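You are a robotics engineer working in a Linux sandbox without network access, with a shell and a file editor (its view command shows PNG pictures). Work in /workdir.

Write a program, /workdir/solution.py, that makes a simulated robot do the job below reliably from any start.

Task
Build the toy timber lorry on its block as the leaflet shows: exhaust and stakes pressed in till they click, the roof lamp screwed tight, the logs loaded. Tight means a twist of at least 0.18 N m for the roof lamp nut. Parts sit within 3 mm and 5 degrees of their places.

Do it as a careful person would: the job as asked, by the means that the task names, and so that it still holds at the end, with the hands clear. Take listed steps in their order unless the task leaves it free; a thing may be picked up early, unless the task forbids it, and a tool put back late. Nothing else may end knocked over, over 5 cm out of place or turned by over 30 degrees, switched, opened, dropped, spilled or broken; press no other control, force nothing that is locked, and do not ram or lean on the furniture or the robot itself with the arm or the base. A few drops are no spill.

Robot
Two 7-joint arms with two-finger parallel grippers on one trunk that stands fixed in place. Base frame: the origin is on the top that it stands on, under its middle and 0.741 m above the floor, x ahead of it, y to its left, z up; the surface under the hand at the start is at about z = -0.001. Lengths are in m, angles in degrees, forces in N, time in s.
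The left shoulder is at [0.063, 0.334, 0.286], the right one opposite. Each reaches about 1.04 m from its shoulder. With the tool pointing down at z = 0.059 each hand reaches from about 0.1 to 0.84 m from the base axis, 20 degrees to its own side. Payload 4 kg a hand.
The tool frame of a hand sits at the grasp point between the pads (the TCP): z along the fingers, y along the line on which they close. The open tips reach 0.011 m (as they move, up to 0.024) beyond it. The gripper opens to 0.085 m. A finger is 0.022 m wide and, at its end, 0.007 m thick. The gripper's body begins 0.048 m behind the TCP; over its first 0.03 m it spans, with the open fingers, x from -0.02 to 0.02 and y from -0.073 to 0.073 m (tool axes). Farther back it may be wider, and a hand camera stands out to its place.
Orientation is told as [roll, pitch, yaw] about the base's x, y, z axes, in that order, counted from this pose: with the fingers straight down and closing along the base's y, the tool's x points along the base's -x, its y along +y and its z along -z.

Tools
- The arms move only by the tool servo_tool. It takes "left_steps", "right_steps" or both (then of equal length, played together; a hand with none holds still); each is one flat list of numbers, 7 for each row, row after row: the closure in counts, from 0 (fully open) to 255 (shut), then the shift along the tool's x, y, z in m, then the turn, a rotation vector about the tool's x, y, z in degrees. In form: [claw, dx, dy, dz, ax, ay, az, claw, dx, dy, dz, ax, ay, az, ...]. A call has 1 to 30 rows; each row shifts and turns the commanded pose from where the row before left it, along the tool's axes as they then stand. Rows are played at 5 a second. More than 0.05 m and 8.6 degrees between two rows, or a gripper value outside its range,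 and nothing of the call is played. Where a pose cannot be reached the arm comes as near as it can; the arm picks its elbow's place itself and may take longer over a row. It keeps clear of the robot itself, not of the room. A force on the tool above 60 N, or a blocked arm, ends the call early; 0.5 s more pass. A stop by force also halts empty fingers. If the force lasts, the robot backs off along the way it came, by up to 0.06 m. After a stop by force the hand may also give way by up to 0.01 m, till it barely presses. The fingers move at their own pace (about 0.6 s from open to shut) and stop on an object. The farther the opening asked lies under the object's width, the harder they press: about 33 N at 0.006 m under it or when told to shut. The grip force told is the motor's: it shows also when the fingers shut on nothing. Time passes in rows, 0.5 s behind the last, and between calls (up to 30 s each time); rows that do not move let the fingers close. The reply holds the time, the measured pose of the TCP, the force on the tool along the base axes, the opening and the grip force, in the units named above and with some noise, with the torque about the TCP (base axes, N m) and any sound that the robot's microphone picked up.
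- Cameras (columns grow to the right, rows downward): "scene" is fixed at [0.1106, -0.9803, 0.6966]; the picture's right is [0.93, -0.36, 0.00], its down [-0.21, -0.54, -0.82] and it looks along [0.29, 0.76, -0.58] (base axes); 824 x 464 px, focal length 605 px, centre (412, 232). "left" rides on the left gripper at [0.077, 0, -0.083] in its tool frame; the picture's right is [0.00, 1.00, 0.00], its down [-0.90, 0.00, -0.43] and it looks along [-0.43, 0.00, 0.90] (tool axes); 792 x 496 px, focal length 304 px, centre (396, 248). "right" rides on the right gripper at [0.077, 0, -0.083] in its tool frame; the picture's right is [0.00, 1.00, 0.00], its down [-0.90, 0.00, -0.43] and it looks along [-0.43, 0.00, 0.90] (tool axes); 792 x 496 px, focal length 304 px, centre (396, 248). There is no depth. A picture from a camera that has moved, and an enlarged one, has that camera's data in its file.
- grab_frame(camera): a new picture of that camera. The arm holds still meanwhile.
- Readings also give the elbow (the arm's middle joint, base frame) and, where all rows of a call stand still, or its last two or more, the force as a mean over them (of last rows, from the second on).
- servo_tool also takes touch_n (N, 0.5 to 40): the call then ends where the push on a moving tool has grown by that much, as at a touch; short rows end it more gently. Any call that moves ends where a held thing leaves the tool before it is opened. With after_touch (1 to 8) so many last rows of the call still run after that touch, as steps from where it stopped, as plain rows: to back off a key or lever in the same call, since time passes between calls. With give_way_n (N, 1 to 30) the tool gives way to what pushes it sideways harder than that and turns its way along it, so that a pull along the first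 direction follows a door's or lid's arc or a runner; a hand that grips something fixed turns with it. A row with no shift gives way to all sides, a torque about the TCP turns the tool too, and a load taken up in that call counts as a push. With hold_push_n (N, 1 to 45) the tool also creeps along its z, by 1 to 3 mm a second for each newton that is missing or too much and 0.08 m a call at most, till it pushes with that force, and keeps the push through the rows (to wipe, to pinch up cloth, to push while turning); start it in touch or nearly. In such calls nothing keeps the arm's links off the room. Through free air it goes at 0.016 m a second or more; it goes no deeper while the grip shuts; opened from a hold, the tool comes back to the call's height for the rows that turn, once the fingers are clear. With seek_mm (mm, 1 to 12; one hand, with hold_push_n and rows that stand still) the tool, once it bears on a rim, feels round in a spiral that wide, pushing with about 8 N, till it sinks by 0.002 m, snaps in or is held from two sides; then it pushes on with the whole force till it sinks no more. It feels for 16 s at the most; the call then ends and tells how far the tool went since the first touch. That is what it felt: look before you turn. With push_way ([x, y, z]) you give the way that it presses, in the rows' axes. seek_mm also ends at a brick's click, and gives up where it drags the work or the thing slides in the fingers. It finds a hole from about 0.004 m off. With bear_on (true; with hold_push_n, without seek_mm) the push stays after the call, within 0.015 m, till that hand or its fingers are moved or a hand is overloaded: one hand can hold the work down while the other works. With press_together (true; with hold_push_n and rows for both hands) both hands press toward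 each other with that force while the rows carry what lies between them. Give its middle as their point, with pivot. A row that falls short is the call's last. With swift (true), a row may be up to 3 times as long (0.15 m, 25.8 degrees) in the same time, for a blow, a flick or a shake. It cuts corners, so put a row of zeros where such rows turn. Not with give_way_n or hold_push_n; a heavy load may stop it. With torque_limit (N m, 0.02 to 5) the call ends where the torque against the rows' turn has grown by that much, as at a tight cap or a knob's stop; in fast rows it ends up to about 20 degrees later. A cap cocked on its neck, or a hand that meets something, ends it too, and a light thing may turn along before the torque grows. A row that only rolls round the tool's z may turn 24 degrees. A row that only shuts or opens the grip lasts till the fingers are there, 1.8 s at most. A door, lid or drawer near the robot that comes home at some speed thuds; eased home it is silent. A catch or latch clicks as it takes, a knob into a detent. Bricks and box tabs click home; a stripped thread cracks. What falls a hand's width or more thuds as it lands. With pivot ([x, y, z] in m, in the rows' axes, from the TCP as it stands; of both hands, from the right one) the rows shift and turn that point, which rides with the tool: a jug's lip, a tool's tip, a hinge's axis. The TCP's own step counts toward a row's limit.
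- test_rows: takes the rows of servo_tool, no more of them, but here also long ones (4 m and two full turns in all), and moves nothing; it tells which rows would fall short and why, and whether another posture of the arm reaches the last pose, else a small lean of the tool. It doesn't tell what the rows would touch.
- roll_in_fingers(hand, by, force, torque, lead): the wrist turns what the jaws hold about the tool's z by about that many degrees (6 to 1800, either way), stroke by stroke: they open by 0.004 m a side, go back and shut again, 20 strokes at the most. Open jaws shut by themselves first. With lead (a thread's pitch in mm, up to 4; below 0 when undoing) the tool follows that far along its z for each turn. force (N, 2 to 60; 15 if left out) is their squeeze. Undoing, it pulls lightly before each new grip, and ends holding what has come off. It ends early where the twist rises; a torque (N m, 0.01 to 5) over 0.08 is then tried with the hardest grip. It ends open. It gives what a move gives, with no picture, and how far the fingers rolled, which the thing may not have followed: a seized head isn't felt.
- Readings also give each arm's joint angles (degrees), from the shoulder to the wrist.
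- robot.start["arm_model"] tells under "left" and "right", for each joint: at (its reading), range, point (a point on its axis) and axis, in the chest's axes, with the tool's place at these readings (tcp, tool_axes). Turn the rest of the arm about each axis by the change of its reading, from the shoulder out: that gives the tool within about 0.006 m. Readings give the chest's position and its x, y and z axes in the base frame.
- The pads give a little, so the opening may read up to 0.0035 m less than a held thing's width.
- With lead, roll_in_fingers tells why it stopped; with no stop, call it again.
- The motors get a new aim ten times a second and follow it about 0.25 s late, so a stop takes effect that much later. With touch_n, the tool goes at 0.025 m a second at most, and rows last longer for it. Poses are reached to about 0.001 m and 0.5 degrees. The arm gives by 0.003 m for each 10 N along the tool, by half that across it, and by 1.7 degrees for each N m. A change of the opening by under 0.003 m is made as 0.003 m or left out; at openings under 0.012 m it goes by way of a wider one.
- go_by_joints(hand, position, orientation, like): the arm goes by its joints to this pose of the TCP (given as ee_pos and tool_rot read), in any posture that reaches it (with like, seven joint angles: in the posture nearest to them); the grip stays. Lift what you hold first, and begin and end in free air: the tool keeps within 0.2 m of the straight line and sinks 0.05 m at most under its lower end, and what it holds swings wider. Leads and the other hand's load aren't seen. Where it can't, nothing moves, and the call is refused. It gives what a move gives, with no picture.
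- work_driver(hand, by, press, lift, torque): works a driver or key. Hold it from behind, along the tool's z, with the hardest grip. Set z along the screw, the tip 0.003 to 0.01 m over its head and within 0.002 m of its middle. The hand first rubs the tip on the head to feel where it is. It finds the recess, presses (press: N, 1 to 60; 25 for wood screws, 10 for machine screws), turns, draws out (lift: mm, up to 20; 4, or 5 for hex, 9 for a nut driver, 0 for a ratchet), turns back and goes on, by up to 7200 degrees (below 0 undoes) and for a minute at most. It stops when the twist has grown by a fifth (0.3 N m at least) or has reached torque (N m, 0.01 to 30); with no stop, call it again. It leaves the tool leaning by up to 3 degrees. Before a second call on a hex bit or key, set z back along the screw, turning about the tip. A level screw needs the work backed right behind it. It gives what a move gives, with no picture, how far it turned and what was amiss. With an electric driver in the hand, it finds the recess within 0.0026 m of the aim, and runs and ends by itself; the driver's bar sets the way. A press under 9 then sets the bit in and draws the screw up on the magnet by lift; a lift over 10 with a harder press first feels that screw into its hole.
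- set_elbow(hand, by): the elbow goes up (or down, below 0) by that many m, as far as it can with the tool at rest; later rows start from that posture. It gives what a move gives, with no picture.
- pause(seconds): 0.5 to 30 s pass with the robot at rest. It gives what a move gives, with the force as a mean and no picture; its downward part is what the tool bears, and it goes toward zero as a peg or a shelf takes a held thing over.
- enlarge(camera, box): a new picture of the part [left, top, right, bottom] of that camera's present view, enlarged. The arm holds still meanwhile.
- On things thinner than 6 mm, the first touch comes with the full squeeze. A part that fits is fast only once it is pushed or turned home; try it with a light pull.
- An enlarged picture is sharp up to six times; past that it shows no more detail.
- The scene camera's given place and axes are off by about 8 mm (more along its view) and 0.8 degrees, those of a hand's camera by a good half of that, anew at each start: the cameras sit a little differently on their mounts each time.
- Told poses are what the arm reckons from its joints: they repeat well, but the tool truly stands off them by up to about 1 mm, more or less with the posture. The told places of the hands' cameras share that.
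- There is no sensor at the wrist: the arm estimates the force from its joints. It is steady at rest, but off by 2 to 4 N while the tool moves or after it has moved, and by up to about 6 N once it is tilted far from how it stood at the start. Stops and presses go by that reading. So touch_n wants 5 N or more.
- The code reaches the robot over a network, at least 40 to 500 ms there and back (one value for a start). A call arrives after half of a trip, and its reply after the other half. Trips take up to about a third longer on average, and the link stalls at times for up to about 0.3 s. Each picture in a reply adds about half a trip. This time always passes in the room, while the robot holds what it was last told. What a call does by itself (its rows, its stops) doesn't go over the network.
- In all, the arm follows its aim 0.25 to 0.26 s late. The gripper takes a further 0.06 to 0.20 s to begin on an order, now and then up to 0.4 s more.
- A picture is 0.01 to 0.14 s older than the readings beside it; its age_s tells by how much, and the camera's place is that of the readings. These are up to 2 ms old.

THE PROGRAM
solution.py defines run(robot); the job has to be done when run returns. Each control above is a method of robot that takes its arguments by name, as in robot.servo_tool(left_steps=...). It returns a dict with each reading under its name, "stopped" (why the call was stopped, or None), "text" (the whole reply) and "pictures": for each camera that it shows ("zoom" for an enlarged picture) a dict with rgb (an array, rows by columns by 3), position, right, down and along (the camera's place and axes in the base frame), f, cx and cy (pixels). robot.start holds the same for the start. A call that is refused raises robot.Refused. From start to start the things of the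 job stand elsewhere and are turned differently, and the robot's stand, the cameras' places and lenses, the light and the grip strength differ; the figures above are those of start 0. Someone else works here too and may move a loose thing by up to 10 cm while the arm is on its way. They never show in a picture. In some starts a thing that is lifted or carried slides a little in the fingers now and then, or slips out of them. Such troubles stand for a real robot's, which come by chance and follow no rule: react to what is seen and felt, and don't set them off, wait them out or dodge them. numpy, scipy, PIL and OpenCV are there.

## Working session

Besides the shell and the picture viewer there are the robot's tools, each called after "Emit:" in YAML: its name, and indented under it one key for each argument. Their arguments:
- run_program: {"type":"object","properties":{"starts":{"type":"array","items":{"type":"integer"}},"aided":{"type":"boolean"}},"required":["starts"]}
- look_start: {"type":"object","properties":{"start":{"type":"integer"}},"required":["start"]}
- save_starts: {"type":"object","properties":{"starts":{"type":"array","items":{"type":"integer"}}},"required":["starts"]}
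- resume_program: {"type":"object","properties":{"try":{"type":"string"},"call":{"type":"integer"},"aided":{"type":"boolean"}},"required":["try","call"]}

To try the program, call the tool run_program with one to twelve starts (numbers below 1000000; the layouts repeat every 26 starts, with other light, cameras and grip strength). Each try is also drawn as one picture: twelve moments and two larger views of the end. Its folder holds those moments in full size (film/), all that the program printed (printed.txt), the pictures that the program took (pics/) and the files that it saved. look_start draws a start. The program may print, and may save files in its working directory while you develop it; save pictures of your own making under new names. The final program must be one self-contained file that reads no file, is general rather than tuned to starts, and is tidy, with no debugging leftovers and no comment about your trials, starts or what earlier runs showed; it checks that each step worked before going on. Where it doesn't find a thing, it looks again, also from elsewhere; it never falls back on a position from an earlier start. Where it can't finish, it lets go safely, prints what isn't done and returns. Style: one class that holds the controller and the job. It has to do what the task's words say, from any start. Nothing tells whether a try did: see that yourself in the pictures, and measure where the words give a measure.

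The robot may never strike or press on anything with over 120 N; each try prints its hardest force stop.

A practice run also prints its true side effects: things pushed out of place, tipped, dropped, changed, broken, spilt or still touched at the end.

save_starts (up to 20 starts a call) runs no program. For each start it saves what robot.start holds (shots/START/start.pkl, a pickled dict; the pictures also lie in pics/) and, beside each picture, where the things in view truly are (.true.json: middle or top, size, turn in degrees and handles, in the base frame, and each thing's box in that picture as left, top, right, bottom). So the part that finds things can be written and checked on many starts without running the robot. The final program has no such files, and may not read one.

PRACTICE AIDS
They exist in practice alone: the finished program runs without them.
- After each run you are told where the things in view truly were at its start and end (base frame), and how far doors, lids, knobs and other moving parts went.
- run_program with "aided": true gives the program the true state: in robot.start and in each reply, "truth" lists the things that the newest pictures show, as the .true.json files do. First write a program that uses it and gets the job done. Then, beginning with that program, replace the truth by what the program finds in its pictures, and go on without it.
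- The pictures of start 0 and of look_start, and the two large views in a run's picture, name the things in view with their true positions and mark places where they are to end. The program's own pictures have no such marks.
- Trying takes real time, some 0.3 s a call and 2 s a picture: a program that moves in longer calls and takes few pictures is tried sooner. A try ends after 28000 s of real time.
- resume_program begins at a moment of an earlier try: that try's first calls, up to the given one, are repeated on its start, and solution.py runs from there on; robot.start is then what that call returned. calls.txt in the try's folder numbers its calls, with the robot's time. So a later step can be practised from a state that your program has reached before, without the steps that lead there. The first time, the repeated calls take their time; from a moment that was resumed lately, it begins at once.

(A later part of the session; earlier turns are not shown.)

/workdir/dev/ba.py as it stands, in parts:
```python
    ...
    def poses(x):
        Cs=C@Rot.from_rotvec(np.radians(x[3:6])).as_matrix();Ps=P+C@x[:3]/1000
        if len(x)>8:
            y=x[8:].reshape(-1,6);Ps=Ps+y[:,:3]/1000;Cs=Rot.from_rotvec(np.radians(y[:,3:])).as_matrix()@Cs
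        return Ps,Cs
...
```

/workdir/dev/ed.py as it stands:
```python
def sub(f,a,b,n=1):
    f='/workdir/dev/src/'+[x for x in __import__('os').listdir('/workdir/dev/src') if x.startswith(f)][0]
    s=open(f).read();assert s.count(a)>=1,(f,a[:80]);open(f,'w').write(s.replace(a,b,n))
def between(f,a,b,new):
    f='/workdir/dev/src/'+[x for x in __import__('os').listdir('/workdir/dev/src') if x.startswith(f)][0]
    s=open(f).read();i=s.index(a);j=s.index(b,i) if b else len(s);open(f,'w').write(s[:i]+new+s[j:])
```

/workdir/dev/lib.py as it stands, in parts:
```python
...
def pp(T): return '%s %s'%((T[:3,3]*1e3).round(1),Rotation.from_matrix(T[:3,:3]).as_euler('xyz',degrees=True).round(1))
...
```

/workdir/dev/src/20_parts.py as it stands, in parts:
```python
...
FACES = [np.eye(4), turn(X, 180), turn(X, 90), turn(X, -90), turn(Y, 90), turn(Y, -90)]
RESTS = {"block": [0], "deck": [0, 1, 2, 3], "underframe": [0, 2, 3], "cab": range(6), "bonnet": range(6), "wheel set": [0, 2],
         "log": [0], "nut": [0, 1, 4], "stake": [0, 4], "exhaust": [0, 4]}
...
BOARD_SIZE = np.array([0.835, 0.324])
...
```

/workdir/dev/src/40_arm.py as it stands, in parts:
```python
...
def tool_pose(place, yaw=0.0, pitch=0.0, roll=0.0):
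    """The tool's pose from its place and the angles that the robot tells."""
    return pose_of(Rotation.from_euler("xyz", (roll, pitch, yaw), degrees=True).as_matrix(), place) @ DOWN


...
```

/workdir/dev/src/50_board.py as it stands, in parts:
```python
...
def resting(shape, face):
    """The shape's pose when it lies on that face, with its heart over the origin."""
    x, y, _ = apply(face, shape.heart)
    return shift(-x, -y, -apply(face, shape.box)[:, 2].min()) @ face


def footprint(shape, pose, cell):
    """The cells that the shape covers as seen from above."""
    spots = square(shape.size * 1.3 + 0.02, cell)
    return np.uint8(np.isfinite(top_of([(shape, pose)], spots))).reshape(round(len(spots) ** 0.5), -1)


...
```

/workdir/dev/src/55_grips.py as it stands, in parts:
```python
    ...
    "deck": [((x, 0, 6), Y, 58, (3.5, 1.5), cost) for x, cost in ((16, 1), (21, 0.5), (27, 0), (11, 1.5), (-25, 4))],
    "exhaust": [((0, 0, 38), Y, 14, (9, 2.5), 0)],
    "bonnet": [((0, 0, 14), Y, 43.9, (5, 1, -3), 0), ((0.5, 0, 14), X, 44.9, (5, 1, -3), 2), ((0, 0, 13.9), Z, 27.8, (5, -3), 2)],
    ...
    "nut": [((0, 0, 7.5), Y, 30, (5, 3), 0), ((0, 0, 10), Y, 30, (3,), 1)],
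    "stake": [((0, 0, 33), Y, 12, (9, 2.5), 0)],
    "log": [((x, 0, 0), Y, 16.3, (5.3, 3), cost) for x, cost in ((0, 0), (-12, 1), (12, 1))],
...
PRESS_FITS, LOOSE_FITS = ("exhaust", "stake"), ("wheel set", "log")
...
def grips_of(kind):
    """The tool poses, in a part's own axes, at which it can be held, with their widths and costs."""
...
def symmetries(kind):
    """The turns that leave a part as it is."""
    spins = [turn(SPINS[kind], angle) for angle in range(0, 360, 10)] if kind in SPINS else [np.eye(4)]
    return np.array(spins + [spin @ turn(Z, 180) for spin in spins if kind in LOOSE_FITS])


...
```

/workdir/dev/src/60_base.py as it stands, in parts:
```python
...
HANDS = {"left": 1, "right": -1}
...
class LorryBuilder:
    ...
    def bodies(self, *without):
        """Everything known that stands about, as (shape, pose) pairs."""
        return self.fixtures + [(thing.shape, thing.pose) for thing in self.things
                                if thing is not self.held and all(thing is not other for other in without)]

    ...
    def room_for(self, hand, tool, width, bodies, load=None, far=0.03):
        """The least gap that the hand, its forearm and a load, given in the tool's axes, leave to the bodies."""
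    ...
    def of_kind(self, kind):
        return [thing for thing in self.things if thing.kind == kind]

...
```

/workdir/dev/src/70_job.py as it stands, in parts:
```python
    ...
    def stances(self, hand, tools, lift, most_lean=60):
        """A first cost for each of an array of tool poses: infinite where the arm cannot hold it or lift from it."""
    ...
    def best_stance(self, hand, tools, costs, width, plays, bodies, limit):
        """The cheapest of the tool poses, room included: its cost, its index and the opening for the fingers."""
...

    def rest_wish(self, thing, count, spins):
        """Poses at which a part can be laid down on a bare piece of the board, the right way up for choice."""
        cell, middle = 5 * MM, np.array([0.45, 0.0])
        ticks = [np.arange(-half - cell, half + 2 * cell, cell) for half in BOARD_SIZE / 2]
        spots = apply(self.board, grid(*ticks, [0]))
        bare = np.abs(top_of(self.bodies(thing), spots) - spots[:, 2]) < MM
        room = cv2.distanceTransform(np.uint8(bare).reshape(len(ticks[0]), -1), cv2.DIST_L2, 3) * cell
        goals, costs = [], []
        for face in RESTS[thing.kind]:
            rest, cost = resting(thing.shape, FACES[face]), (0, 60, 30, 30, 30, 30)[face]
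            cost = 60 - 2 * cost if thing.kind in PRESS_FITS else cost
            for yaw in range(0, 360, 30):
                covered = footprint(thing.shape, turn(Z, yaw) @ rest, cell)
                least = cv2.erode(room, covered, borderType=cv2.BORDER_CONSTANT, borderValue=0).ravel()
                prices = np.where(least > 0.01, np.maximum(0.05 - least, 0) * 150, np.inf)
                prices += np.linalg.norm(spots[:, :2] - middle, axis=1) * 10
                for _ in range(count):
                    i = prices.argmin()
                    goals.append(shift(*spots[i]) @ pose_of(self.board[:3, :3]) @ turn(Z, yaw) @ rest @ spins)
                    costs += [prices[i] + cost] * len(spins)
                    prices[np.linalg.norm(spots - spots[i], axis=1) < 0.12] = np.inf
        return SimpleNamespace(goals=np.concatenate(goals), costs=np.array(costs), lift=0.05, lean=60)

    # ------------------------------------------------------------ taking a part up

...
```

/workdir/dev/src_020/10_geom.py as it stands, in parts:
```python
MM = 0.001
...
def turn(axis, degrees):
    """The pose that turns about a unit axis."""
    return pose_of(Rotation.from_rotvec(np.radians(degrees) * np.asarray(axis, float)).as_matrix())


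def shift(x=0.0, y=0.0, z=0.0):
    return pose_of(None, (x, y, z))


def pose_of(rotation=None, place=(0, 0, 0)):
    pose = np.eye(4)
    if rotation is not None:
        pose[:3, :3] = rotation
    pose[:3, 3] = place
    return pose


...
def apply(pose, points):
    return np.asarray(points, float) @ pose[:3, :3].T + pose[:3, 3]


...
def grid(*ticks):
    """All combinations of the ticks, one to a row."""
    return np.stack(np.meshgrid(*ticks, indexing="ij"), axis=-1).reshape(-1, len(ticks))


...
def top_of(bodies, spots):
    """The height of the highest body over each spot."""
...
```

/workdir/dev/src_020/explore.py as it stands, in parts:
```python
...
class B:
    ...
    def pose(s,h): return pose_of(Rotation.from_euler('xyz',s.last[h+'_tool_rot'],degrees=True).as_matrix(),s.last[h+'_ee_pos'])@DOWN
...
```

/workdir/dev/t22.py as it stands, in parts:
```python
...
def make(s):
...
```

```bash
cd /workdir/dev; cat > t37.py <<'E'
from t22 import *
b=make(7)
print(pp(b.board))
for t in b.things: print(t.kind,pp(t.pose))
th=b.of_kind('stake')[0]
th.pose=shift(.551,-.176,b.board[2,3])@turn(Z,-27.4)@resting(th.shape,FACES[4])
grips=grips_of('stake');picks=th.pose@symmetries('stake')@grips.poses[:,None]
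for h in HANDS:
    c=b.stances(h,picks,.07);print(h,np.isfinite(c).sum(),c.min())
    for i in np.argsort(c.ravel())[:6]:
        T=picks.reshape(-1,4,4)[i];print(pp(T),[round(b.room_for(h,T,.019,[bd])*1e3) for bd in b.bodies(th)])
E
python t37.py 2>&1 | tail -50; cat lib.py | head -30
```

```text
[497.6 -93.9   4. ] [  0.   0. -10.]
block [539.  -94.    3.5] [  0.   0. -14.]
underframe [517.   11.    3.5] [  0.   0. 170.]
wheel set [ 163. -230.   22.] [  0.   0. 148.]
wheel set [139.  61.  27.] [   0.    0. -170.]
wheel set [  72. -173.   22.] [  0.   0. 143.]
deck [ 461.  -295.    -0.5] [   0.    0. -177.]
bonnet [252.7  -4.7   4.1] [ 0.  0. 68.]
cab [168. -47.   4.] [  0.   0. -81.]
log [ 731. -386.    2.] [ 0.  0. 36.]
log [ 865. -129.   12.] [  0.   0. 129.]
log [ 753. -120.   12.] [   0.    0. -102.]
stake [ 663. -219.    6.] [  0.   0. 170.]
stake [ 707. -227.    6.] [  0.   0. 170.]
stake [ 750. -235.    6.] [  0.   0. 170.]
stake [ 793. -243.    6.] [  0.   0. 170.]
exhaust [225.  82.   6.] [  0.   0. 170.]
left 432 1.0000000000000016
[ 543.4 -172.1   29.7] [180.  -15.  -27.4] [30, 30, -1, 9, -3, 30, 30, 30, 30, 30, 30, 30, 30, 30, 30, 30, 30, 30, 30]
[ 557.1 -179.2   33.8] [180.  -15.  -27.4] [30, 30, 3, 13, 1, 30, 30, 30, 30, 30, 30, 30, 30, 30, 30, 30, 30, 30, 30]
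[ 544.9 -172.8   23.4] [180.  -15.  -27.4] [30, 30, -5, 3, -3, 30, 30, 30, 30, 30, 30, 30, 30, 30, 30, 30, 30, 30, 30]
[ 551.7 -176.4   25.5] [180.  -15.  -27.4] [30, 30, -5, 5, -1, 30, 30, 30, 30, 30, 30, 30, 30, 30, 30, 30, 30, 30, 30]
[ 550.3 -175.6   31.8] [180.  -15.  -27.4] [30, 30, 1, 11, -1, 30, 30, 30, 30, 30, 30, 30, 30, 30, 30, 30, 30, 30, 30]
[ 558.6 -179.9   27.6] [180.  -15.  -27.4] [30, 30, -3, 7, 1, 30, 30, 30, 30, 30, 30, 30, 30, 30, 30, 30, 30, 30, 30]
right 768 0.0
[ 555.4 -178.3   32.5] [180.    0.  152.6] [30, 30, 4, 14, -1, 30, 30, 30, 30, 30, 30, 30, 30, 30, 30, 30, 30, 30, 30]
[ 555.4 -178.3   26. ] [180.    0.  152.6] [30, 30, -3, 7, -1, 30, 30, 30, 30, 30, 30, 30, 30, 30, 30, 30, 30, 30, 30]
[ 555.4 -178.3   26. ] [180.   -0.  -27.4] [30, 30, -3, 7, -1, 30, 30, 30, 30, 30, 30, 30, 30, 30, 30, 30, 30, 30, 30]
[ 555.4 -178.3   32.5] [180.   -0.  -27.4] [30, 30, 4, 14, -1, 30, 30, 30, 30, 30, 30, 30, 30, 30, 30, 30, 30, 30, 30]
[ 555.4 -178.3   32.5] [180.    0.  152.6] [30, 30, 4, 14, -1, 30, 30, 30, 30, 30, 30, 30, 30, 30, 30, 30, 30, 30, 30]
[ 555.4 -178.3   26. ] [180.    0.  152.6] [30, 30, -3, 7, -1, 30, 30, 30, 30, 30, 30, 30, 30, 30, 30, 30, 30, 30, 30]
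import sys,pickle,glob,os,time
exec(''.join(open(f).read() for f in sorted(glob.glob('/workdir/dev/src/[0-8]*.py'))))
np.set_printoptions(precision=2,suppress=True,linewidth=190)
def loadv(f):
    f=f[:-4] if f[-4:] in('.pkl','.png') else f
    d=pickle.load(open(f+'.pkl','rb'));p=dict(d['pic']);p['rgb']=cv2.imread(f+'.png')[:,:,::-1]
    v=make_view(p,d['camera'],[(hand_model(round(d['width']/MM)),d['tool'])]);v.raw=p['rgb'];v.d=d;v.tool=d['tool'];v.name=f;return v
def overlay(v,bodies,others=(),im=None,col=(255,255,0),r=7):
    im=np.ascontiguousarray(v.raw[:,:,::-1]).copy() if im is None else im
    for sh,T in bodies:
        own,px,n,sc=edge_samples(v,sh,T,others,3000)
        for p in px: cv2.circle(im,tuple(int(round(a*8)) for a in p),r,col,-1,cv2.LINE_AA,3)
    return im
def sheet(ims,cols,sc,out='/workdir/dev/m.png'):
    h=max(i.shape[0] for i in ims);w=max(i.shape[1] for i in ims)
    ims=[cv2.copyMakeBorder(i,0,h-i.shape[0],0,w-i.shape[1],0) for i in ims]
    ims=ims+[np.zeros_like(ims[0])]*(-len(ims)%cols)
    M=np.vstack([np.hstack(ims[i:i+cols]) for i in range(0,len(ims),cols)])
    cv2.imwrite(out,cv2.resize(M,None,fx=sc,fy=sc,interpolation=cv2.INTER_AREA))
def tri(*obs):
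    A=np.zeros((3,3));b=np.zeros(3)
    for v,px in obs:
        d=unit(rays_through(v,px));P=np.eye(3)-np.outer(d,d);A+=P;b+=P@v.camera[:3,3]
    return np.linalg.solve(A,b)
def rtool(r,h):
    a=r[h+'_tool_rot'];return tool_pose(r[h+'_ee_pos'],a[2],a[1],a[0])
def pp(T): return '%s %s'%((T[:3,3]*1e3).round(1),Rotation.from_matrix(T[:3,:3]).as_euler('xyz',degrees=True).round(1))
import json
NAMES={'building block':'block','lorry underframe':'underframe','lorry wheel set':'wheel set','lorry deck':'deck','lorry bonnet':'bonnet','lorry cab':'cab','roof lamp nut':'nut','exhaust stack':'exhaust','yellow log stake':'stake','toy log':'log'}
def shot_truth(s):
```

```bash
cd /workdir; for s in 2 4; do grep -n -B8 -A14 'DROPPED' runs/021_start$s/log.txt | cut -c1-200 | head -40; done
```

```text
276-[517 1114s c71] === STEP stake [-0.094  0.023  0.054]
277-[517 1114s c71] plan stake left 0.2 grip (0.0 0.0 49.0 | 180.0 0.0 180.0) pick (240.6 -319.8 54.3 | -180.0 -0.1 -141.6) put (302.3 -100.7 106.8 | 180.0 -0.5 48.1) 26
278-[522 1121s c71] refit stake (241.1 -322.0 5.1 | -0.0 -0.0 -91.6) share 0.97 colour 0.89 [(32, 0), (13, 0)] err [ 1.1 -1.  -0.9] yaw -180 tilt 0
279-[522 1121s c71] plan stake left 0.3 grip (0.0 0.0 49.0 | 180.0 0.0 180.0) pick (241.1 -322.0 54.1 | -180.0 -0.0 -141.6) put (302.3 -100.7 106.8 | 180.0 -0.5 48.1) 26
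280-[525 1124s c71] refit stake (240.9 -321.5 5.2 | -0.0 -0.0 -91.6) share 0.96 colour 0.91 [(63, 0)] err [ 0.9 -0.5 -0.8] yaw -180 tilt 0
281-[525 1124s c71] plan stake left 0.3 grip (0.0 0.0 49.0 | 180.0 0.0 180.0) pick (240.9 -321.5 54.3 | -180.0 -0.0 -141.6) put (302.3 -100.7 106.8 | 180.0 -0.5 48.1) 26
282-[529 1132s c71] gripped stake width 11.5 of 12.0 off (0.2 0.2 -0.4 | 0.1 0.3 -0.0) 30.9
283-[532 1139s c71]   > servo_tool | stopped in row 20 (left hand): the held thing left the tool
284:[532 1139s c71] DROPPED stake [ 0.308 -0.222  0.13 ]
285-[537 1145s c71] found stake (305.7 -33.1 67.9 | 1.6 -0.3 5.9) False err [-2.4 -7.8 -0.1] yaw -102 tilt 0
286-[541 1150s c72] refit stake (304.9 -26.7 58.2 | 0.0 0.2 5.9) share 0.97 colour 0.00 [(15, 0), (7, 0)] err [-0.   0.3  0.2] yaw -102 tilt 0
287-[541 1150s c72] TROUBLE the stake slipped out 
288-[541 1150s c85] plan stake NONE
289-[544 1169s c85] refit stake (305.6 -26.2 59.4 | 0.1 0.4 5.9) share 0.96 colour 0.85 [(21, 0)] err [0.7 0.8 0.4] yaw -102 tilt 0
290-[547 1176s c86] refit stake (305.0 -26.6 58.0 | 0.1 0.2 5.9) share 0.96 colour 0.86 [(38, 0)] err [0.1 0.4 0. ] yaw -102 tilt 0
291-[547 1176s c99] plan stake NONE
292-[547 1176s c110] plan stake NONE
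293-[547 1176s c130] plan stake NONE
294-[547 1176s c148] plan stake NONE
295-[547 1176s c148] TROUBLE the stake lies where no hand can grip it 
296-[547 1176s c161] plan stake NONE
297-[550 1213s c162] refit stake (305.4 -26.3 58.9 | 0.1 0.3 5.9) share 0.95 colour 0.85 [(21, 0)] err [ 0.5  0.7 -0.1] yaw -102 tilt 0
298-[553 1219s c162] refit stake (305.2 -26.9 58.1 | 0.1 0.1 5.9) share 0.98 colour 0.84 [(40, 0)] err [0.3 0.1 0.1] yaw -102 tilt 0
236-[428 904s c71] === STEP stake [-0.02   0.023  0.054]
237-[428 904s c71] plan stake right 2.9 grip (0.0 0.0 49.0 | 180.0 0.0 180.0) pick (332.0 -422.5 54.5 | -180.0 -0.1 84.8) put (333.9 -206.7 107.8 | -180.0 -0.1 -75.3) 26
238-[432 911s c71] refit stake (331.2 -423.9 5.5 | 0.0 0.0 -75.2) share 0.94 colour 0.84 [(31, 0), (13, 0)] err [-0.8 -0.9 -1.5] yaw 180 tilt 0
239-[432 911s c71] plan stake right 2.9 grip (0.0 0.0 49.0 | 180.0 0.0 180.0) pick (331.2 -423.9 54.5 | 180.0 -0.0 84.8) put (333.9 -206.7 107.8 | -180.0 -0.1 -75.3) 26
240-[436 915s c71] refit stake (332.1 -424.0 5.5 | 0.0 0.0 -75.2) share 0.97 colour 0.85 [(64, 0)] err [ 0.1 -1.  -1.5] yaw 180 tilt 0
241-[436 915s c71] plan stake right 2.9 grip (0.0 0.0 49.0 | 180.0 0.0 180.0) pick (332.1 -424.0 54.6 | -180.0 -0.0 84.8) put (333.9 -206.7 107.8 | -180.0 -0.1 -75.3) 26
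242-[440 921s c71] gripped stake width 11.5 of 12.0 off (0.2 0.4 -0.1 | -0.0 -0.0 -0.2) 31.4
243-[443 926s c72]   > servo_tool | stopped in row 8 (right hand): the held thing left the tool
244:[443 926s c72] DROPPED stake [ 0.338 -0.37   0.106]
245-[448 932s c72] found stake (379.2 -374.8 3.0 | -2.8 3.7 -7.0) False err [12.9  3.2 16.9] yaw -112 tilt 90
246-[452 937s c72] refit stake (386.1 -381.3 4.6 | 0.0 -4.2 95.4) share 0.32 colour 0.51 [(-12, 0), (-13, 0)] err [18.2 -6.1 18.5] yaw -10 tilt 90
247-[452 937s c72] found stake (357.4 -380.7 3.4 | 0.1 -1.1 0.0) False err [-11.1  -3.7  17.4] yaw -105 tilt 90
248-[455 940s c73] refit stake (347.1 -383.5 53.5 | -180.0 0.0 -126.3) share 0.20 colour 0.22 [(-26, 0), (-28, 0)] err [26.1 -2.5 -3.5] yaw 129 tilt 0
249-[458 944s c74] found stake (343.8 -384.3 9.4 | 88.3 85.5 103.5) False err [-0.1 -0.8 -1.6] yaw -1 tilt 90
250-[462 951s c74] refit stake (343.5 -384.3 10.0 | -0.0 90.0 15.2) share 0.97 colour 0.67 [(40, 0), (7, 0)] err [-0.4 -0.8 -1. ] yaw -90 tilt 90
251-[462 951s c74] TROUBLE the stake slipped out 
252-[462 951s c74] plan stake NONE
253-[462 951s c74] plan stake right 2.6 grip (0.0 0.0 49.0 | 180.0 0.0 0.0) pick (343.4 -465.1 54.5 | -180.0 -0.0 -15.2) put (333.9 -206.7 107.8 | 180.0 0.1 104.7) 26
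254-[466 960s c74] refit stake (342.8 -466.6 5.4 | 0.0 -0.0 -75.2) share 0.97 colour 0.70 [(32, 0), (16, 0)] err [-0.2 -0.6 -1.6] yaw 180 tilt 0
255-[466 960s c75] plan stake right 2.6 grip (0.0 0.0 49.0 | 180.0 0.0 0.0) pick (342.8 -466.6 54.5 | 180.0 -0.0 -15.2) put (333.9 -206.7 107.8 | 180.0 0.1 104.7) 26
256-[469 963s c75] refit stake (342.6 -466.0 5.6 | -0.0 -0.0 -75.2) share 0.95 colour 0.78 [(61, 0)] err [-0.4  0.  -1.4] yaw 180 tilt 0
257-[469 963s c75] plan stake right 2.6 grip (0.0 0.0 49.0 | 180.0 0.0 0.0) pick (342.6 -466.0 54.7 | 180.0 -0.0 -15.2) put (333.9 -206.7 107.8 | 180.0 0.1 104.7) 26
258-[473 969s c75] gripped stake width 12.0 of 12.0 off (0.2 -0.2 0.1 | 0.0 0.1 -0.1) 31.9
```

```bash
cd /workdir; for d in runs/0*; do if [ -f $d/log.txt ]; then echo "$d steps $(grep -c '=== STEP' $d/log.txt) grips $(grep -c 'gripped' $d/log.txt) $(grep 'DROPPED' $d/log.txt | tr '\n' ' ')"; fi; done; grep -l "left the tool" runs/*/log.txt runs/*/printed.txt 2>/dev/null
```

```text
runs/007_start3 steps 0 grips 0 
runs/007_start7 steps 0 grips 0 
runs/008_start7 steps 0 grips 0 
runs/009_start7 steps 0 grips 0 
runs/010_start0 steps 0 grips 0 
runs/011_start0 steps 0 grips 0 
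runs/011_start1 steps 0 grips 0 
runs/011_start10 steps 0 grips 0 
runs/011_start11 steps 0 grips 0 
runs/011_start2 steps 0 grips 0 
runs/011_start3 steps 0 grips 0 
runs/011_start4 steps 0 grips 0 
runs/011_start5 steps 0 grips 0 
runs/011_start6 steps 0 grips 0 
runs/011_start7 steps 0 grips 0 
runs/011_start8 steps 0 grips 0 
runs/011_start9 steps 0 grips 0 
runs/012_start2 steps 8 grips 7 
runs/013_start2 steps 0 grips 0 
runs/014_start2 steps 0 grips 0 
runs/015_start2 steps 12 grips 12 
runs/016_start2 steps 0 grips 0 
runs/017_start2 steps 0 grips 0 
runs/018_start2 steps 0 grips 0 
runs/019_start2 steps 0 grips 0 
runs/020_start1 steps 16 grips 16 
runs/020_start3 steps 16 grips 18 
runs/020_start4 steps 5 grips 4 
runs/020_start7 steps 16 grips 16 
runs/020_start8 steps 16 grips 16 
runs/020_start9 steps 16 grips 17 
runs/021_start0 steps 16 grips 16 
runs/021_start10 steps 16 grips 18 
runs/021_start2 steps 13 grips 14 [532 1139s c71] DROPPED stake [ 0.308 -0.222  0.13 ] 
runs/021_start4 steps 13 grips 14 [443 926s c72] DROPPED stake [ 0.338 -0.37   0.106] 
runs/021_start5 steps 16 grips 18 
runs/021_start6 steps 3 grips 2 
runs/022_start6 steps 0 grips 0 
runs/021_start2/log.txt
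runs/021_start4/log.txt
```

```bash
cd /workdir/dev; cat src/30_fit.py src/50_board.py
```

```text
# ---------------------------------------------------------------- fitting shapes to pictures

def camera_of(picture):
    return pose_of(Rotation.from_matrix(np.c_[picture["right"], picture["down"], picture["along"]]).as_matrix(),
                   picture["position"])


def make_view(picture, camera, covers=()):
    """A picture with its camera's pose, its gradients and the (shape, pose) pairs that cover part of it."""
    rgb = np.asarray(picture["rgb"], np.float32)
    soft = cv2.GaussianBlur(rgb, (0, 0), 0.8)
    level = cv2.GaussianBlur(rgb, (0, 0), 2.5).mean(axis=2) + 40
    slopes = [cv2.Sobel(soft, cv2.CV_32F, dx, 1 - dx, scale=1 / 8) for dx in (1, 0)]
    grain = 1.5 * np.median(np.linalg.norm(slopes[0][::3, ::3], axis=2) / level[::3, ::3])
    return SimpleNamespace(rgb=soft, slopes=slopes, level=level, grain=max(grain, 0.003), camera=camera,
                           f=float(picture["f"]), middle=np.array([picture["cx"], picture["cy"]], float) - 0.5,
                           limit=np.array(rgb.shape[1::-1]) - 1, covers=list(covers), gaps=None)


def project(view, points):
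    """Pixels and depths of points."""
    local = (points - view.camera[:3, 3]) @ view.camera[:3, :3]
    depth = np.maximum(local[..., 2], 1e-4)
    return local[..., :2] / depth[..., None] * view.f + view.middle, depth


def rays_through(view, pixels):
    flat = (np.asarray(pixels, float) - view.middle) / view.f
    return np.concatenate([flat, np.ones_like(flat[..., :1])], axis=-1) @ view.camera[:3, :3].T


def on_level(view, pixels, height):
    """The points at a given height that the pixels show."""
    rays = rays_through(view, pixels)
    return view.camera[:3, 3] + rays * ((height - view.camera[2, 3]) / np.minimum(rays[..., 2:], -1e-3))


def sample(image, pixels):
    pixels = pixels.astype(np.float32)
    return cv2.remap(image, pixels[..., 0], pixels[..., 1], cv2.INTER_LINEAR, borderMode=cv2.BORDER_CONSTANT)


def colours_at(view, points):
    column, row = np.clip(np.round(project(view, points)[0]), 0, view.limit).astype(int).T
    return view.rgb[row, column].swapaxes(0, -2)


def in_sight(view, points, others=()):
    """Which points lie in the picture and behind nothing that is known."""
    pixels, depth = project(view, points)
    seen = (depth > 0.02) & (pixels > 2).all(axis=1) & (pixels < view.limit - 2).all(axis=1)
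    eye = view.camera[:3, 3]
    for shape, pose in view.covers + list(others):
        index = np.flatnonzero(seen)
        rays = points[index] - eye
        centre = apply(pose, shape.centre) - eye
        close = np.linalg.norm(np.cross(unit(rays), centre), axis=1) < shape.size
        if close.any():
            hit = cast(shape, apply(inverse(pose), eye), rays[close] @ pose[:3, :3], -0.1 * MM)[0]
            seen[index[close][hit < 1]] = False
    return seen


def edge_samples(view, shape, pose, others=(), most=500):
    """The visible edge samples of a shape: own points, pixels, normals in the picture and metres per pixel."""
    own, along = outline(shape, apply(inverse(pose), view.camera[:3, 3]), 4 * most)
    keep = np.flatnonzero(in_sight(view, apply(pose, own), others))
    keep = keep[evenly(len(keep), most)]
    own, along = own[keep], along[keep]
    pixels, depth = project(view, apply(pose, own))
    tangent = project(view, apply(pose, own + along * 0.1 * MM))[0] - pixels
    keep = np.linalg.norm(tangent, axis=1) * depth / view.f > 0.025 * MM
    return own[keep], pixels[keep], unit(tangent[keep])[:, ::-1] * (1, -1), depth[keep] / view.f


def edges_across(view, pixels, normals, span):
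    """The picture's edges along each normal: their offsets in pixels and their strengths from 0 to 1."""
    steps = np.arange(-span - 1, span + 2)
    tangents = normals[:, ::-1] * (1, -1)
    grid = pixels[:, None] + steps[:, None] * normals[:, None]
    gx, gy = (sum(sample(slope, grid + side * tangents[:, None]) for side in (-2, 0, 2)) / 3 for slope in view.slopes)
    nx, ny = normals.T[:, :, None, None].astype(np.float32)
    across, aside = np.linalg.norm(gx * nx + gy * ny, axis=2), np.linalg.norm(gx * ny - gy * nx, axis=2)
    before, here, after = across[:, :-2], across[:, 1:-1], across[:, 2:]
    contrast = np.maximum(across - 1.5 * aside, 0)[:, 1:-1] / (sample(view.level, grid)[:, 1:-1] + 1e-3)
    contrast = np.maximum(contrast - view.grain, 0)
    strength = contrast / (contrast + 0.02) * ((here > before) & (here >= after))
    places = steps[1:-1] + np.clip((after - before) / (2 * (2 * here - before - after) + 1e-6), -0.5, 0.5)
    best = np.argsort(-strength, axis=1)[:, :5]
    return np.take_along_axis(places, best, axis=1), np.take_along_axis(strength, best, axis=1)


def pull_of_edges(view, found, pose, blur):
    """How the picture's edges pull on the samples: points, directions, distances, weights and agreement."""
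    own, pixels, normals, scale, offsets, strengths = found
    points = apply(pose, own)
    now, depth = project(view, points)
    gaps = (offsets - ((now - pixels) * normals).sum(axis=1, keepdims=True)) * scale[:, None]
    width = np.maximum(blur, 0.8 * scale)
    votes = strengths * np.exp(-0.5 * (gaps / width[:, None]) ** 2)
    total = votes.sum(axis=1)
    gap = (votes ** 2 * gaps).sum(axis=1) / ((votes ** 2).sum(axis=1) + 1e-12)
    way = np.c_[normals, -(normals * (now - view.middle)).sum(axis=1) / view.f] @ view.camera[:3, :3].T
    return points, way, gap, total / (total + 0.3) / width ** 2, votes.max(axis=1)


def gather_edges(view, shape, pose, reach, others=()):
    own, pixels, normals, scale = edge_samples(view, shape, pose, others)
    if len(own) < 4:
        return None
    span = int(np.clip(reach / np.median(scale), 3, 70))
    return (own, pixels, normals, scale) + edges_across(view, pixels, normals, span)


def fit(shape, pose, views, spread, others=(), reach=4 * MM, axes=None):
    """Fits a shape's pose to the edges in the views; tells what share of its edges agree, and how many more than half.

    spread is how far the pose may change: three shifts (m) and three turns (degrees) in the given axes.
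    A log is also tried slid along itself, since its end shows two like edges close together.
    """
    slides = (0, -3 * MM, 3 * MM) if shape is SHAPES["log"] else (0,)
    return max((fit_from(shape, pose @ shift(slide), views, spread, others, reach, axes) for slide in slides),
               key=lambda found: found.support)


def fit_from(shape, anchor, views, spread, others, reach, axes):
    pose = anchor
    basis = np.kron(np.eye(2), np.eye(3) if axes is None else axes[:3, :3])
    prior = basis @ np.diag(np.r_[spread[:3], np.radians(spread[3:])] ** -2.0) @ basis.T
    size = 6 + 3 * len(views)
    slack = np.zeros((len(views), 3))
    slack_prior = np.repeat([(0.5 * MM) ** -2] * (len(views) - 1) + [(0.05 * MM) ** -2], 3)
    agreement = [np.zeros(1)]
    while reach > 0.45 * MM:
        found = [gather_edges(view, shape, shift(*s) @ pose, reach, others) for view, s in zip(views, slack)]
        for blur in reach * np.array([0.5, 0.4, 0.3, 0.25]):
            matrix, vector, agreement = np.zeros((size, size)), np.zeros(size), [np.zeros(1)]
            matrix[:6, :6], vector[:6] = prior, -prior @ difference(pose, anchor)
            matrix[6:, 6:], vector[6:] = np.diag(slack_prior), -slack_prior * slack.ravel()
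            for i, view in enumerate(views):
                if found[i] is not None:
                    points, way, gap, weight, votes = pull_of_edges(view, found[i], shift(*slack[i]) @ pose, blur)
                    rows = np.zeros((len(gap), size))
                    rows[:, :3] = rows[:, 6 + 3 * i:9 + 3 * i] = way
                    rows[:, 3:6] = np.cross(points - pose[:3, 3], way)
                    matrix += rows.T @ (rows * weight[:, None])
                    vector += rows.T @ (weight * gap)
                    agreement.append(pull_of_edges(view, found[i], shift(*slack[i]) @ pose, 0.3 * MM)[4])
            step = np.linalg.solve(matrix, vector)
            pose, slack = nudged(pose, step[:6]), slack + step[6:].reshape(-1, 3)
        reach /= 2
    agreement = np.minimum(2 * np.concatenate(agreement), 1)
    return SimpleNamespace(pose=pose, share=agreement.sum() / max(len(agreement), 20), support=(agreement - 0.5).sum())


def edge_gaps(view):
    """For each of eight directions of the normal, every pixel's distance to the nearest edge of that direction."""
    if view.gaps is None:
        gx, gy = view.slopes
        xx, xy, yy = (cv2.GaussianBlur((a * b).sum(axis=2), (0, 0), 0.7) for a, b in ((gx, gx), (gx, gy), (gy, gy)))
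        way = np.arctan2(2 * xy, xx - yy) / 2
        contrast = np.sqrt(np.hypot(xx - yy, 2 * xy)) / view.level * 1e4
        least = (view.grain + 0.006) * 1e4
        edges = cv2.Canny((contrast * np.cos(way)).astype(np.int16), (contrast * np.sin(way)).astype(np.int16),
                          least, 2 * least, L2gradient=True) > 0
        aligned = [edges & (np.abs(np.cos(way - k * np.pi / 8)) > 0.94) for k in range(8)]
        view.gaps = np.stack([cv2.distanceTransform(np.uint8(~a), cv2.DIST_L2, 3).clip(0, 60) for a in aligned])
        view.gaps = np.uint8(view.gaps * 4)
    return view.gaps


def match(shape, pose, shifts, views, slack, others=(), most=80):
    """For each shift of the pose, the share of the shape's edges that lie within the slack of an edge in the views."""
    total, count = np.zeros(len(shifts)), 0
    for view in views:
        own, _, normals, scale = edge_samples(view, shape, pose, others, most)
        way = np.round(np.arctan2(normals[:, 1], normals[:, 0]) * 8 / np.pi).astype(int) % 8
        pixels = np.clip(np.round(project(view, apply(pose, own) + shifts[:, None])[0]), 0, view.limit).astype(int)
        gaps = edge_gaps(view)[way, pixels[..., 1], pixels[..., 0]] * (scale / 4)
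        total, count = total + np.maximum(1 - (gaps / (slack + scale)) ** 2, 0).sum(axis=1), count + len(own)
    return total / max(count, most / 4)


# ---------------------------------------------------------------- finding things in pictures

def locate_board(views):
    """The rough pose of the green board, whichever way round, and how well the views bear it out."""
    cell = 0.01
    ground = grid(np.arange(-0.2, 1.2, cell), np.arange(-0.9, 0.9, cell), [0.01])
    green, seen = np.zeros((2, len(ground)), np.float32)
    for view in views:
        visible = in_sight(view, ground)
        dark_green = np.log(colours_at(view, ground[visible]) + 3) @ (-1, 1.15, -0.3) + 0.725
        green[visible] += np.clip(dark_green / 0.08, -1, 1)
        seen[visible] += 1
    evidence = (green / np.maximum(seen, 1)).reshape(140, -1)
    around = grid(*[np.arange(-50, 51) * cell] * 2, [0])
    best = (-np.inf, None)
    for yaw in range(-180, 0, 3):
        beyond = (np.abs(apply(turn(Z, -yaw), around)[:, :2]) - BOARD_SIZE / 2).max(axis=1)
        kernel = np.select([beyond < -0.05, beyond < 0, beyond < 0.05], [0.25, 1, -1]).reshape(101, 101)
        scores = cv2.filter2D(evidence, -1, kernel / kernel[kernel > 0].sum(), borderType=cv2.BORDER_CONSTANT).ravel()
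        scores[ground[:, 0] < 0.15] = -1
        if scores.max() > best[0]:
            best = (scores.max(), shift(*ground[scores.argmax()]) @ turn(Z, yaw))
    return best[::-1]


def best_match(shape, poses, shifts, views, slack, others=(), most=80):
    """The best of the poses, each tried with every shift, and its score."""
    scores = np.array([match(shape, pose, shifts, views, slack, others, most) for pose in poses])
    i, j = np.unravel_index(scores.argmax(), scores.shape)
    return shift(*shifts[j]) @ poses[i], scores[i, j]


def square(reach, step, heights=(0,)):
    """Level shifts up to the reach, at each of the heights."""
    ticks = np.arange(-round(reach / step), round(reach / step) + 1) * step
    return grid(ticks, ticks, heights)


def fit_board(rough, views):
    fits = []
    for way in (0, 180):
        poses = [rough @ turn(Z, way + angle) for angle in range(-3, 4)]
        start = best_match(BOARD, poses, square(0.03, 5 * MM, (-0.01, 0, 0.01)), views, 5 * MM)[0]
        fits.append(fit(BOARD, start, views, [0.02, 0.02, 0.01, 0.01, 0.01, 2], reach=8 * MM))
    return max(fits, key=lambda found: found.share)


def fit_leaflet(board, views):
    """The leaflet leans back behind the board."""
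    poses = [board @ shift(0, 0.21, -7 * MM) @ turn(Z, angle) @ turn(X, 60.4) for angle in range(-16, 17, 2)]
    start = best_match(LEAFLET, poses, square(0.09, 6 * MM), views, 5 * MM, most=120)[0]
    return fit(LEAFLET, start, views, [0.02, 0.02, 2 * MM, 1, 0.01, 3], reach=8 * MM, axes=board)


def hues_at(view, points):
    return np.log(colours_at(view, points) + 3) @ HUES


def note_backdrop(view, board, others):
    """Notes in the view the hues of the board's green and of the table."""
    spots = square(0.6, 0.012)
    beyond = (np.abs(spots[:, :2]) - BOARD_SIZE / 2).max(axis=1)
    spots = apply(board, spots)
    seen = in_sight(view, spots, others)
    mat, table = (hues_at(view, spots[seen & part]) for part in (beyond < -0.01, (beyond > 0.02) & (beyond < 0.2)))
    usual = np.array([0.6, 0.27, 0.15])
    view.table = np.median(table, axis=0) if len(table) > 30 else None
    if len(mat) > 30:
        view.mat = np.median(mat[mat[:, 1] <= np.percentile(mat[:, 1], 40)], axis=0)
    else:
        view.mat = (np.median(np.log(view.rgb[::8, ::8] + 3), axis=(0, 1)) @ HUES if view.table is None else view.table) - usual
    view.table = view.mat + usual if view.table is None else view.table


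def likeness(view, points, paints):
    """How likely it is, by the colour alone, that the view shows one of the paints at the points."""
    hues = hues_at(view, points) - view.mat
    classes = dict(PAINTS, mat=((0, 0, 0), (0.3, 0.04, 0.05)), table=(view.table - view.mat, (0.15, 0.04, 0.06)))
    density = {name: (1 + (((hues - mean) / spread) ** 2).sum(axis=1) / 6) ** -4.5 / np.prod(spread)
               for name, (mean, spread) in classes.items()}
    own = sum(density[name] for name in paints if name in density)
    return own / (own + density["mat"] + density["table"] + 0.3 * sum(density.values()) - 0.3 * own + 0.3)


def resting(shape, face):
    """The shape's pose when it lies on that face, with its heart over the origin."""
    x, y, _ = apply(face, shape.heart)
    return shift(-x, -y, -apply(face, shape.box)[:, 2].min()) @ face


def footprint(shape, pose, cell):
    """The cells that the shape covers as seen from above."""
    spots = square(shape.size * 1.3 + 0.02, cell)
    return np.uint8(np.isfinite(top_of([(shape, pose)], spots))).reshape(round(len(spots) ** 0.5), -1)


def edge_field(image):
    """Two planes that tell the doubled direction of the image's edges, each edge with a strength near 1."""
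    gx, gy = (cv2.Sobel(np.float32(image), cv2.CV_32F, dx, 1 - dx, scale=1 / 8).reshape(*image.shape[:2], -1) for dx in (1, 0))
    field = ((gx + 1j * gy) ** 2).sum(axis=2)
    field /= np.abs(field) + 0.04 ** 2
    return np.stack([field.real, field.imag])


def correlate(image, kernel):
    return cv2.filter2D(image, -1, np.float32(kernel), borderType=cv2.BORDER_CONSTANT)


def perches(shape, pose, spots, spot):
    """How a part at a spot may lie: level and, where the ground has a step, leaning on that."""
    near = spots[np.linalg.norm(spots[..., :2] - spot[:2], axis=2) < 0.8 * shape.size + 5 * MM]
    low, step = near[:, 2].min(), np.ptp(near[:, 2])
    if not 5 * MM < step < 0.016:
        return [shift(*spot)]
    uphill = unit((near[:, 2] - near[:, 2].mean()) @ (near - spot) * (1, 1, 0))
    lean = np.degrees(np.arctan2(step, 0.75 * np.ptp(apply(pose, shape.box) @ uphill)))
    height = apply(pose, shape.heart)[2]
    return [shift(*spot), shift(*spot[:2], low + 0.65 * step + height) @ turn(np.cross(uphill, Z), lean) @ shift(z=-height)]


def propose(kind, face, views, spots, others, most):
    """Rough poses at which the colours and edges in the views suggest a part that lies on this face."""
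    shape, rest, size = SHAPES[kind], resting(SHAPES[kind], face), spots.shape[:2]
    points = spots.reshape(-1, 3) + apply(rest, shape.heart) * Z
    paints = {"wheel set": ["tyre", "cream"], "cab": ["red", "cream"]}.get(kind, shape.paint[:1])
    clues, count = np.zeros((3, len(points)), np.float32), np.zeros(len(points), np.float32)
    for view in views:
        seen = in_sight(view, points, others)
        clues[0, seen] += likeness(view, points[seen], paints)
        clues[1:, seen] += edge_field(np.log(colours_at(view, points) + 3).reshape(*size, 3)).reshape(2, -1)[:, seen]
        count[seen] += 1
    chances, *edges = (clues / np.maximum(count, 1)).reshape(3, *size)
    cell = np.linalg.norm(spots[0, 1, :2] - spots[0, 0, :2])
    upright = kind in SPINS and abs(face[2, :3] @ SPINS[kind]) > 0.9
    yaws, scores = [0] if upright else np.arange(0, 180, 4 if shape.size > 0.1 else 6 if shape.size > 0.05 else 15), []
    for yaw in yaws:
        inside = footprint(shape, turn(Z, yaw) @ rest, cell)
        rim, border = cv2.dilate(inside, np.ones((9, 9))) - cv2.dilate(inside, np.ones((3, 3))), edge_field(inside)
        scores.append(np.maximum(correlate(chances, inside / inside.sum() - 0.8 * rim / rim.sum()), 0)
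                      + 0.5 * sum(map(correlate, edges, border / np.hypot(*border).sum())))
    scores = np.array(scores)
    best, found = scores.max(axis=0), []
    while len(found) < most and best.max() > 0.1:
        i, j = np.unravel_index(best.argmax(), best.shape)
        yaw = yaws[scores[:, i, j].argmax()]
        found.append((best[i, j], perches(shape, turn(Z, yaw) @ rest, spots, spots[i, j]), yaw, rest))
        best[np.linalg.norm(spots[..., :2] - spots[i, j, :2], axis=2) < np.clip(0.6 * shape.size, 0.02, 0.04)] = 0
    return found


def painted(view, shape, pose, others, ticks, grow):
    """Points on the shape that the view shows, their paints, and the area that each stands for."""
    eye, (pixels, depths) = view.camera[:3, 3], project(view, apply(pose, shape.box))
    rays = rays_through(view, grid(*np.linspace(pixels.min(axis=0), pixels.max(axis=0), ticks).T))
    depth, solid = cast(shape, apply(inverse(pose), eye), rays @ pose[:3, :3], grow)
    points, paints = eye + rays[depth < 9] * depth[depth < 9, None], shape.paint[solid[depth < 9]]
    seen = in_sight(view, points, others)
    return points[seen], paints[seen], np.ptp(pixels, axis=0).prod() * (depths.mean() / view.f / ticks) ** 2


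def colouring(shape, pose, views, others):
    """How well the colours in the views suit the shape at this pose, from 0 to 1."""
    chances = [np.zeros(1)]
    for view in views:
        points, paints, _ = painted(view, shape, pose, others, 24, -0.5 * MM)
        chances += [likeness(view, points[paints == paint], [paint]) for paint in PAINTS if paint in paints]
    return np.concatenate(chances).mean()


def red_misfit(shape, pose, views, others):
    """The area in square mm over which the views show red where the shape has none, or none where it has."""
    misfit = 0.0
    for view in views if "red" in shape.paint else []:
        points, paints, area = painted(view, shape, pose, others, 48, 0.0)
        red = hues_at(view, points)[:, 1] - view.mat[1] > 0.45
        misfit += ((red != (paints == "red")) & (paints != "hole")).sum() * area / MM ** 2
    return misfit


def showing(views, shape, pose, most=3):
    """The views that show the shape best."""
    shown = [(in_sight(view, apply(pose, shape.box)).mean() * (1 + 0.2 * view.f / project(view, pose[:3, 3])[1] * MM), i)
             for i, view in enumerate(views)]
    return [views[i] for share, i in sorted(shown, reverse=True)[:most] if share > 0.3]


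def examine(kind, proposal, views, others):
    """Fits a proposal to the edges, each way round, and rates it by edges and colours together."""
    shape, (_, places, yaw, rest) = SHAPES[kind], proposal
    views = showing(views, shape, places[0] @ turn(Z, yaw) @ rest)
    if not views:
        return None
    sides = np.ptp(apply(rest, shape.box)[:, :2], axis=0)
    upright = kind in SPINS and abs(rest[2, :3] @ SPINS[kind]) > 0.9
    ways = [0] if upright or kind in LOOSE_FITS else range(0, 360, 90 if sides.max() < 1.4 * sides.min() else 180)
    turns = [0] if upright else np.arange(-3, 4) * (2 if shape.size > 0.1 else 4 if shape.size > 0.05 else 10)
    shifts = square(np.clip(0.33 * shape.size, 9 * MM, 0.024), 2.5 * MM)
    starts = [best_match(shape, [place @ turn(Z, yaw + way + angle) @ rest for angle in turns], shifts, views, 3 * MM, others)
              for way in ways for place in places]
    if max(score for _, score in starts) < 0.4:
        return None
    fits = [fit(shape, pose, views, [6 * MM, 6 * MM, 3 * MM, 8, 8, 10], others) for pose, score in starts
            if score > max(score for _, score in starts) - 0.12]
    best = max(fits, key=lambda found: found.support)
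    best.colour = colouring(shape, best.pose, views, others)
    best.rating = best.share + 0.5 * min(best.colour, 0.5)
    return best


def apart(shape, pose, poses):
    return all(np.linalg.norm(apply(pose, shape.heart) - apply(other, shape.heart)) > 0.011 for other in poses)


def detect(kind, count, views, spots, others, taken=(), hints=()):
    """Up to so many parts of a kind, at the hinted poses or over a grid of spots, apart from the poses already taken."""
    shape, found = SHAPES[kind], []
    for pose in hints:
        one = fit(shape, pose, showing(views, shape, pose) or views[:1], [3 * MM, 3 * MM, 0.3 * MM, 0.3, 0.3, 1], others)
        one.rating, one.hint = one.share + 0.5 * min(colouring(shape, one.pose, views, others), 0.5), 1
        if one.rating > 0.9 and apart(shape, one.pose, taken) and len(found) < count:
            found.append(one)
    if len(found) == count:
        return found
    for faces, sure in ((RESTS[kind][:1], 1.0), (RESTS[kind][1:], 1.05)):
        proposals = [(face, proposal) for face in faces
                     for proposal in propose(kind, FACES[face], views, spots, others, count + len(taken) + 11)]
        proposals = sorted(proposals, key=lambda pair: -pair[1][0])[:count + len(taken) + max(11, 3 * len(faces))]
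        for rank, (face, proposal) in enumerate(proposals):
            if sum(one.rating > sure for one in found) >= count and (
                    rank > count + 2 or proposal[0] < 0.7 * min(one.hint for one in found)):
                break
            one = examine(kind, proposal, views, others)
            if one and apart(shape, one.pose, taken):
                one.rating, one.hint = one.rating - (0.15 if shape.size > 0.1 else 0.03) * (face > 0), proposal[0]
                ranked, found = sorted(found + [one], key=lambda other: -other.rating), []
                for other in ranked:
                    if len(found) < count and apart(shape, other.pose, [kept.pose for kept in found]):
                        found.append(other)
        if sum(one.rating > 1.0 for one in found) >= count and kind != "nut":
            break
    return [one for one in found if one.rating > 0.72]
```

```bash
cd /workdir/dev; cat ed.py; cat > p.py <<'E'
from ed import *
sub('55','''"exhaust": [((0, 0, 38), Y, 14, (9, 2.5), 0)],''','''"exhaust": [((0, 0, 38), Y, 14, (9, 2.5), 0), ((0, 0, 38), Z, 76, (3,), 8)],''')
sub('55','''"stake": [((0, 0, 33), Y, 12, (9, 2.5), 0)],''','''"stake": [((0, 0, 33), Y, 12, (9, 2.5), 0), ((0, 0, 25), Z, 50, (3,), 8)],''')
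between('70','    def rest_wish(','    # ------------------------------------------------------------ taking a part up','''    def righting(self, pose, bodies):
        """A cost for reaching a part that lies on its side with the hand leaning toward the part's top."""
        heading = np.degrees(np.arctan2(pose[1, 2], pose[0, 2]))
        place = apply(pose, 0.04 * Z) + 0.03 * Z
        tools = np.array([tool_pose(place, heading, 45), tool_pose(place, heading + 180, -45)])
        return min(self.best_stance(hand, tools, self.stances(hand, tools, 0.04), 0.03, (0,), bodies, 20)[0] for hand in HANDS)

    def rest_wish(self, thing, count, spins):
        """Poses at which a part can be laid down on a bare piece of the board, the right way up for choice.

        The more often a part has been tried, the more freely its place is chosen.
        """
        cell, middle, bodies, dice = 5 * MM, np.array([0.45, 0.0]), self.bodies(thing), np.random.default_rng(abs(thing.tries))
        ticks = [np.arange(-half - cell, half + 2 * cell, cell) for half in BOARD_SIZE / 2]
        spots = apply(self.board, grid(*ticks, [0]))
        bare = np.abs(top_of(bodies, spots) - spots[:, 2]) < MM
        room = cv2.distanceTransform(np.uint8(bare).reshape(len(ticks[0]), -1), cv2.DIST_L2, 3) * cell
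        goals, costs = [], []
        for face, yaw in grid(RESTS[thing.kind][thing.kind in PRESS_FITS:], range(0, 360, 30)):
            rest = turn(Z, yaw) @ resting(thing.shape, FACES[face])
            least = cv2.erode(room, footprint(thing.shape, rest, cell), borderType=cv2.BORDER_CONSTANT, borderValue=0).ravel()
            prices = np.where(least > 0.01, np.maximum(0.05 - least, 0) * 150, np.inf) + (0, 70, 30, 30, 30, 30)[face]
            prices += np.linalg.norm(spots[:, :2] - middle, axis=1) * 10 + dice.uniform(0, 4) * max(thing.tries - 1, 0)
            for _ in range(count):
                i = prices.argmin()
                goal = shift(*spots[i]) @ pose_of(self.board[:3, :3]) @ rest
                sideways = face > 1 and thing.kind not in LOOSE_FITS and np.isfinite(prices[i])
                goals.append(goal @ spins)
                costs += [prices[i] + (self.righting(goal, bodies) if sideways else 0)] * len(spins)
                prices[np.linalg.norm(spots - spots[i], axis=1) < 0.12] = np.inf
        return SimpleNamespace(goals=np.concatenate(goals), costs=np.array(costs), lift=0.05, lean=60)

''')
E
PYTHONPATH=. python p.py; grep -n -A6 'return SimpleNamespace(goals=np.concatenate(goals)' src/70_job.py
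python - <<'E'
from lib import *
T=tool_pose((0,0,0),0,45);print(T[:3,2]);T=tool_pose((0,0,0),180,-45);print(T[:3,2])
E
```

```text
def sub(f,a,b,n=1):
    f='/workdir/dev/src/'+[x for x in __import__('os').listdir('/workdir/dev/src') if x.startswith(f)][0]
    s=open(f).read();assert s.count(a)>=1,(f,a[:80]);open(f,'w').write(s.replace(a,b,n))
def between(f,a,b,new):
    f='/workdir/dev/src/'+[x for x in __import__('os').listdir('/workdir/dev/src') if x.startswith(f)][0]
    s=open(f).read();i=s.index(a);j=s.index(b,i) if b else len(s);open(f,'w').write(s[:i]+new+s[j:])
109:        return SimpleNamespace(goals=np.concatenate(goals), costs=np.array(costs), lift=0.05, lean=60)
110-
111-    # ------------------------------------------------------------ taking a part up
112-
113-    def go_to(self, hand, tool):
114-        """Travels to a pose that the plan needs; where the arm cannot, later plans keep away from it."""
115-        try:
[-0.71  0.   -0.71]
[-0.71  0.   -0.71]
```

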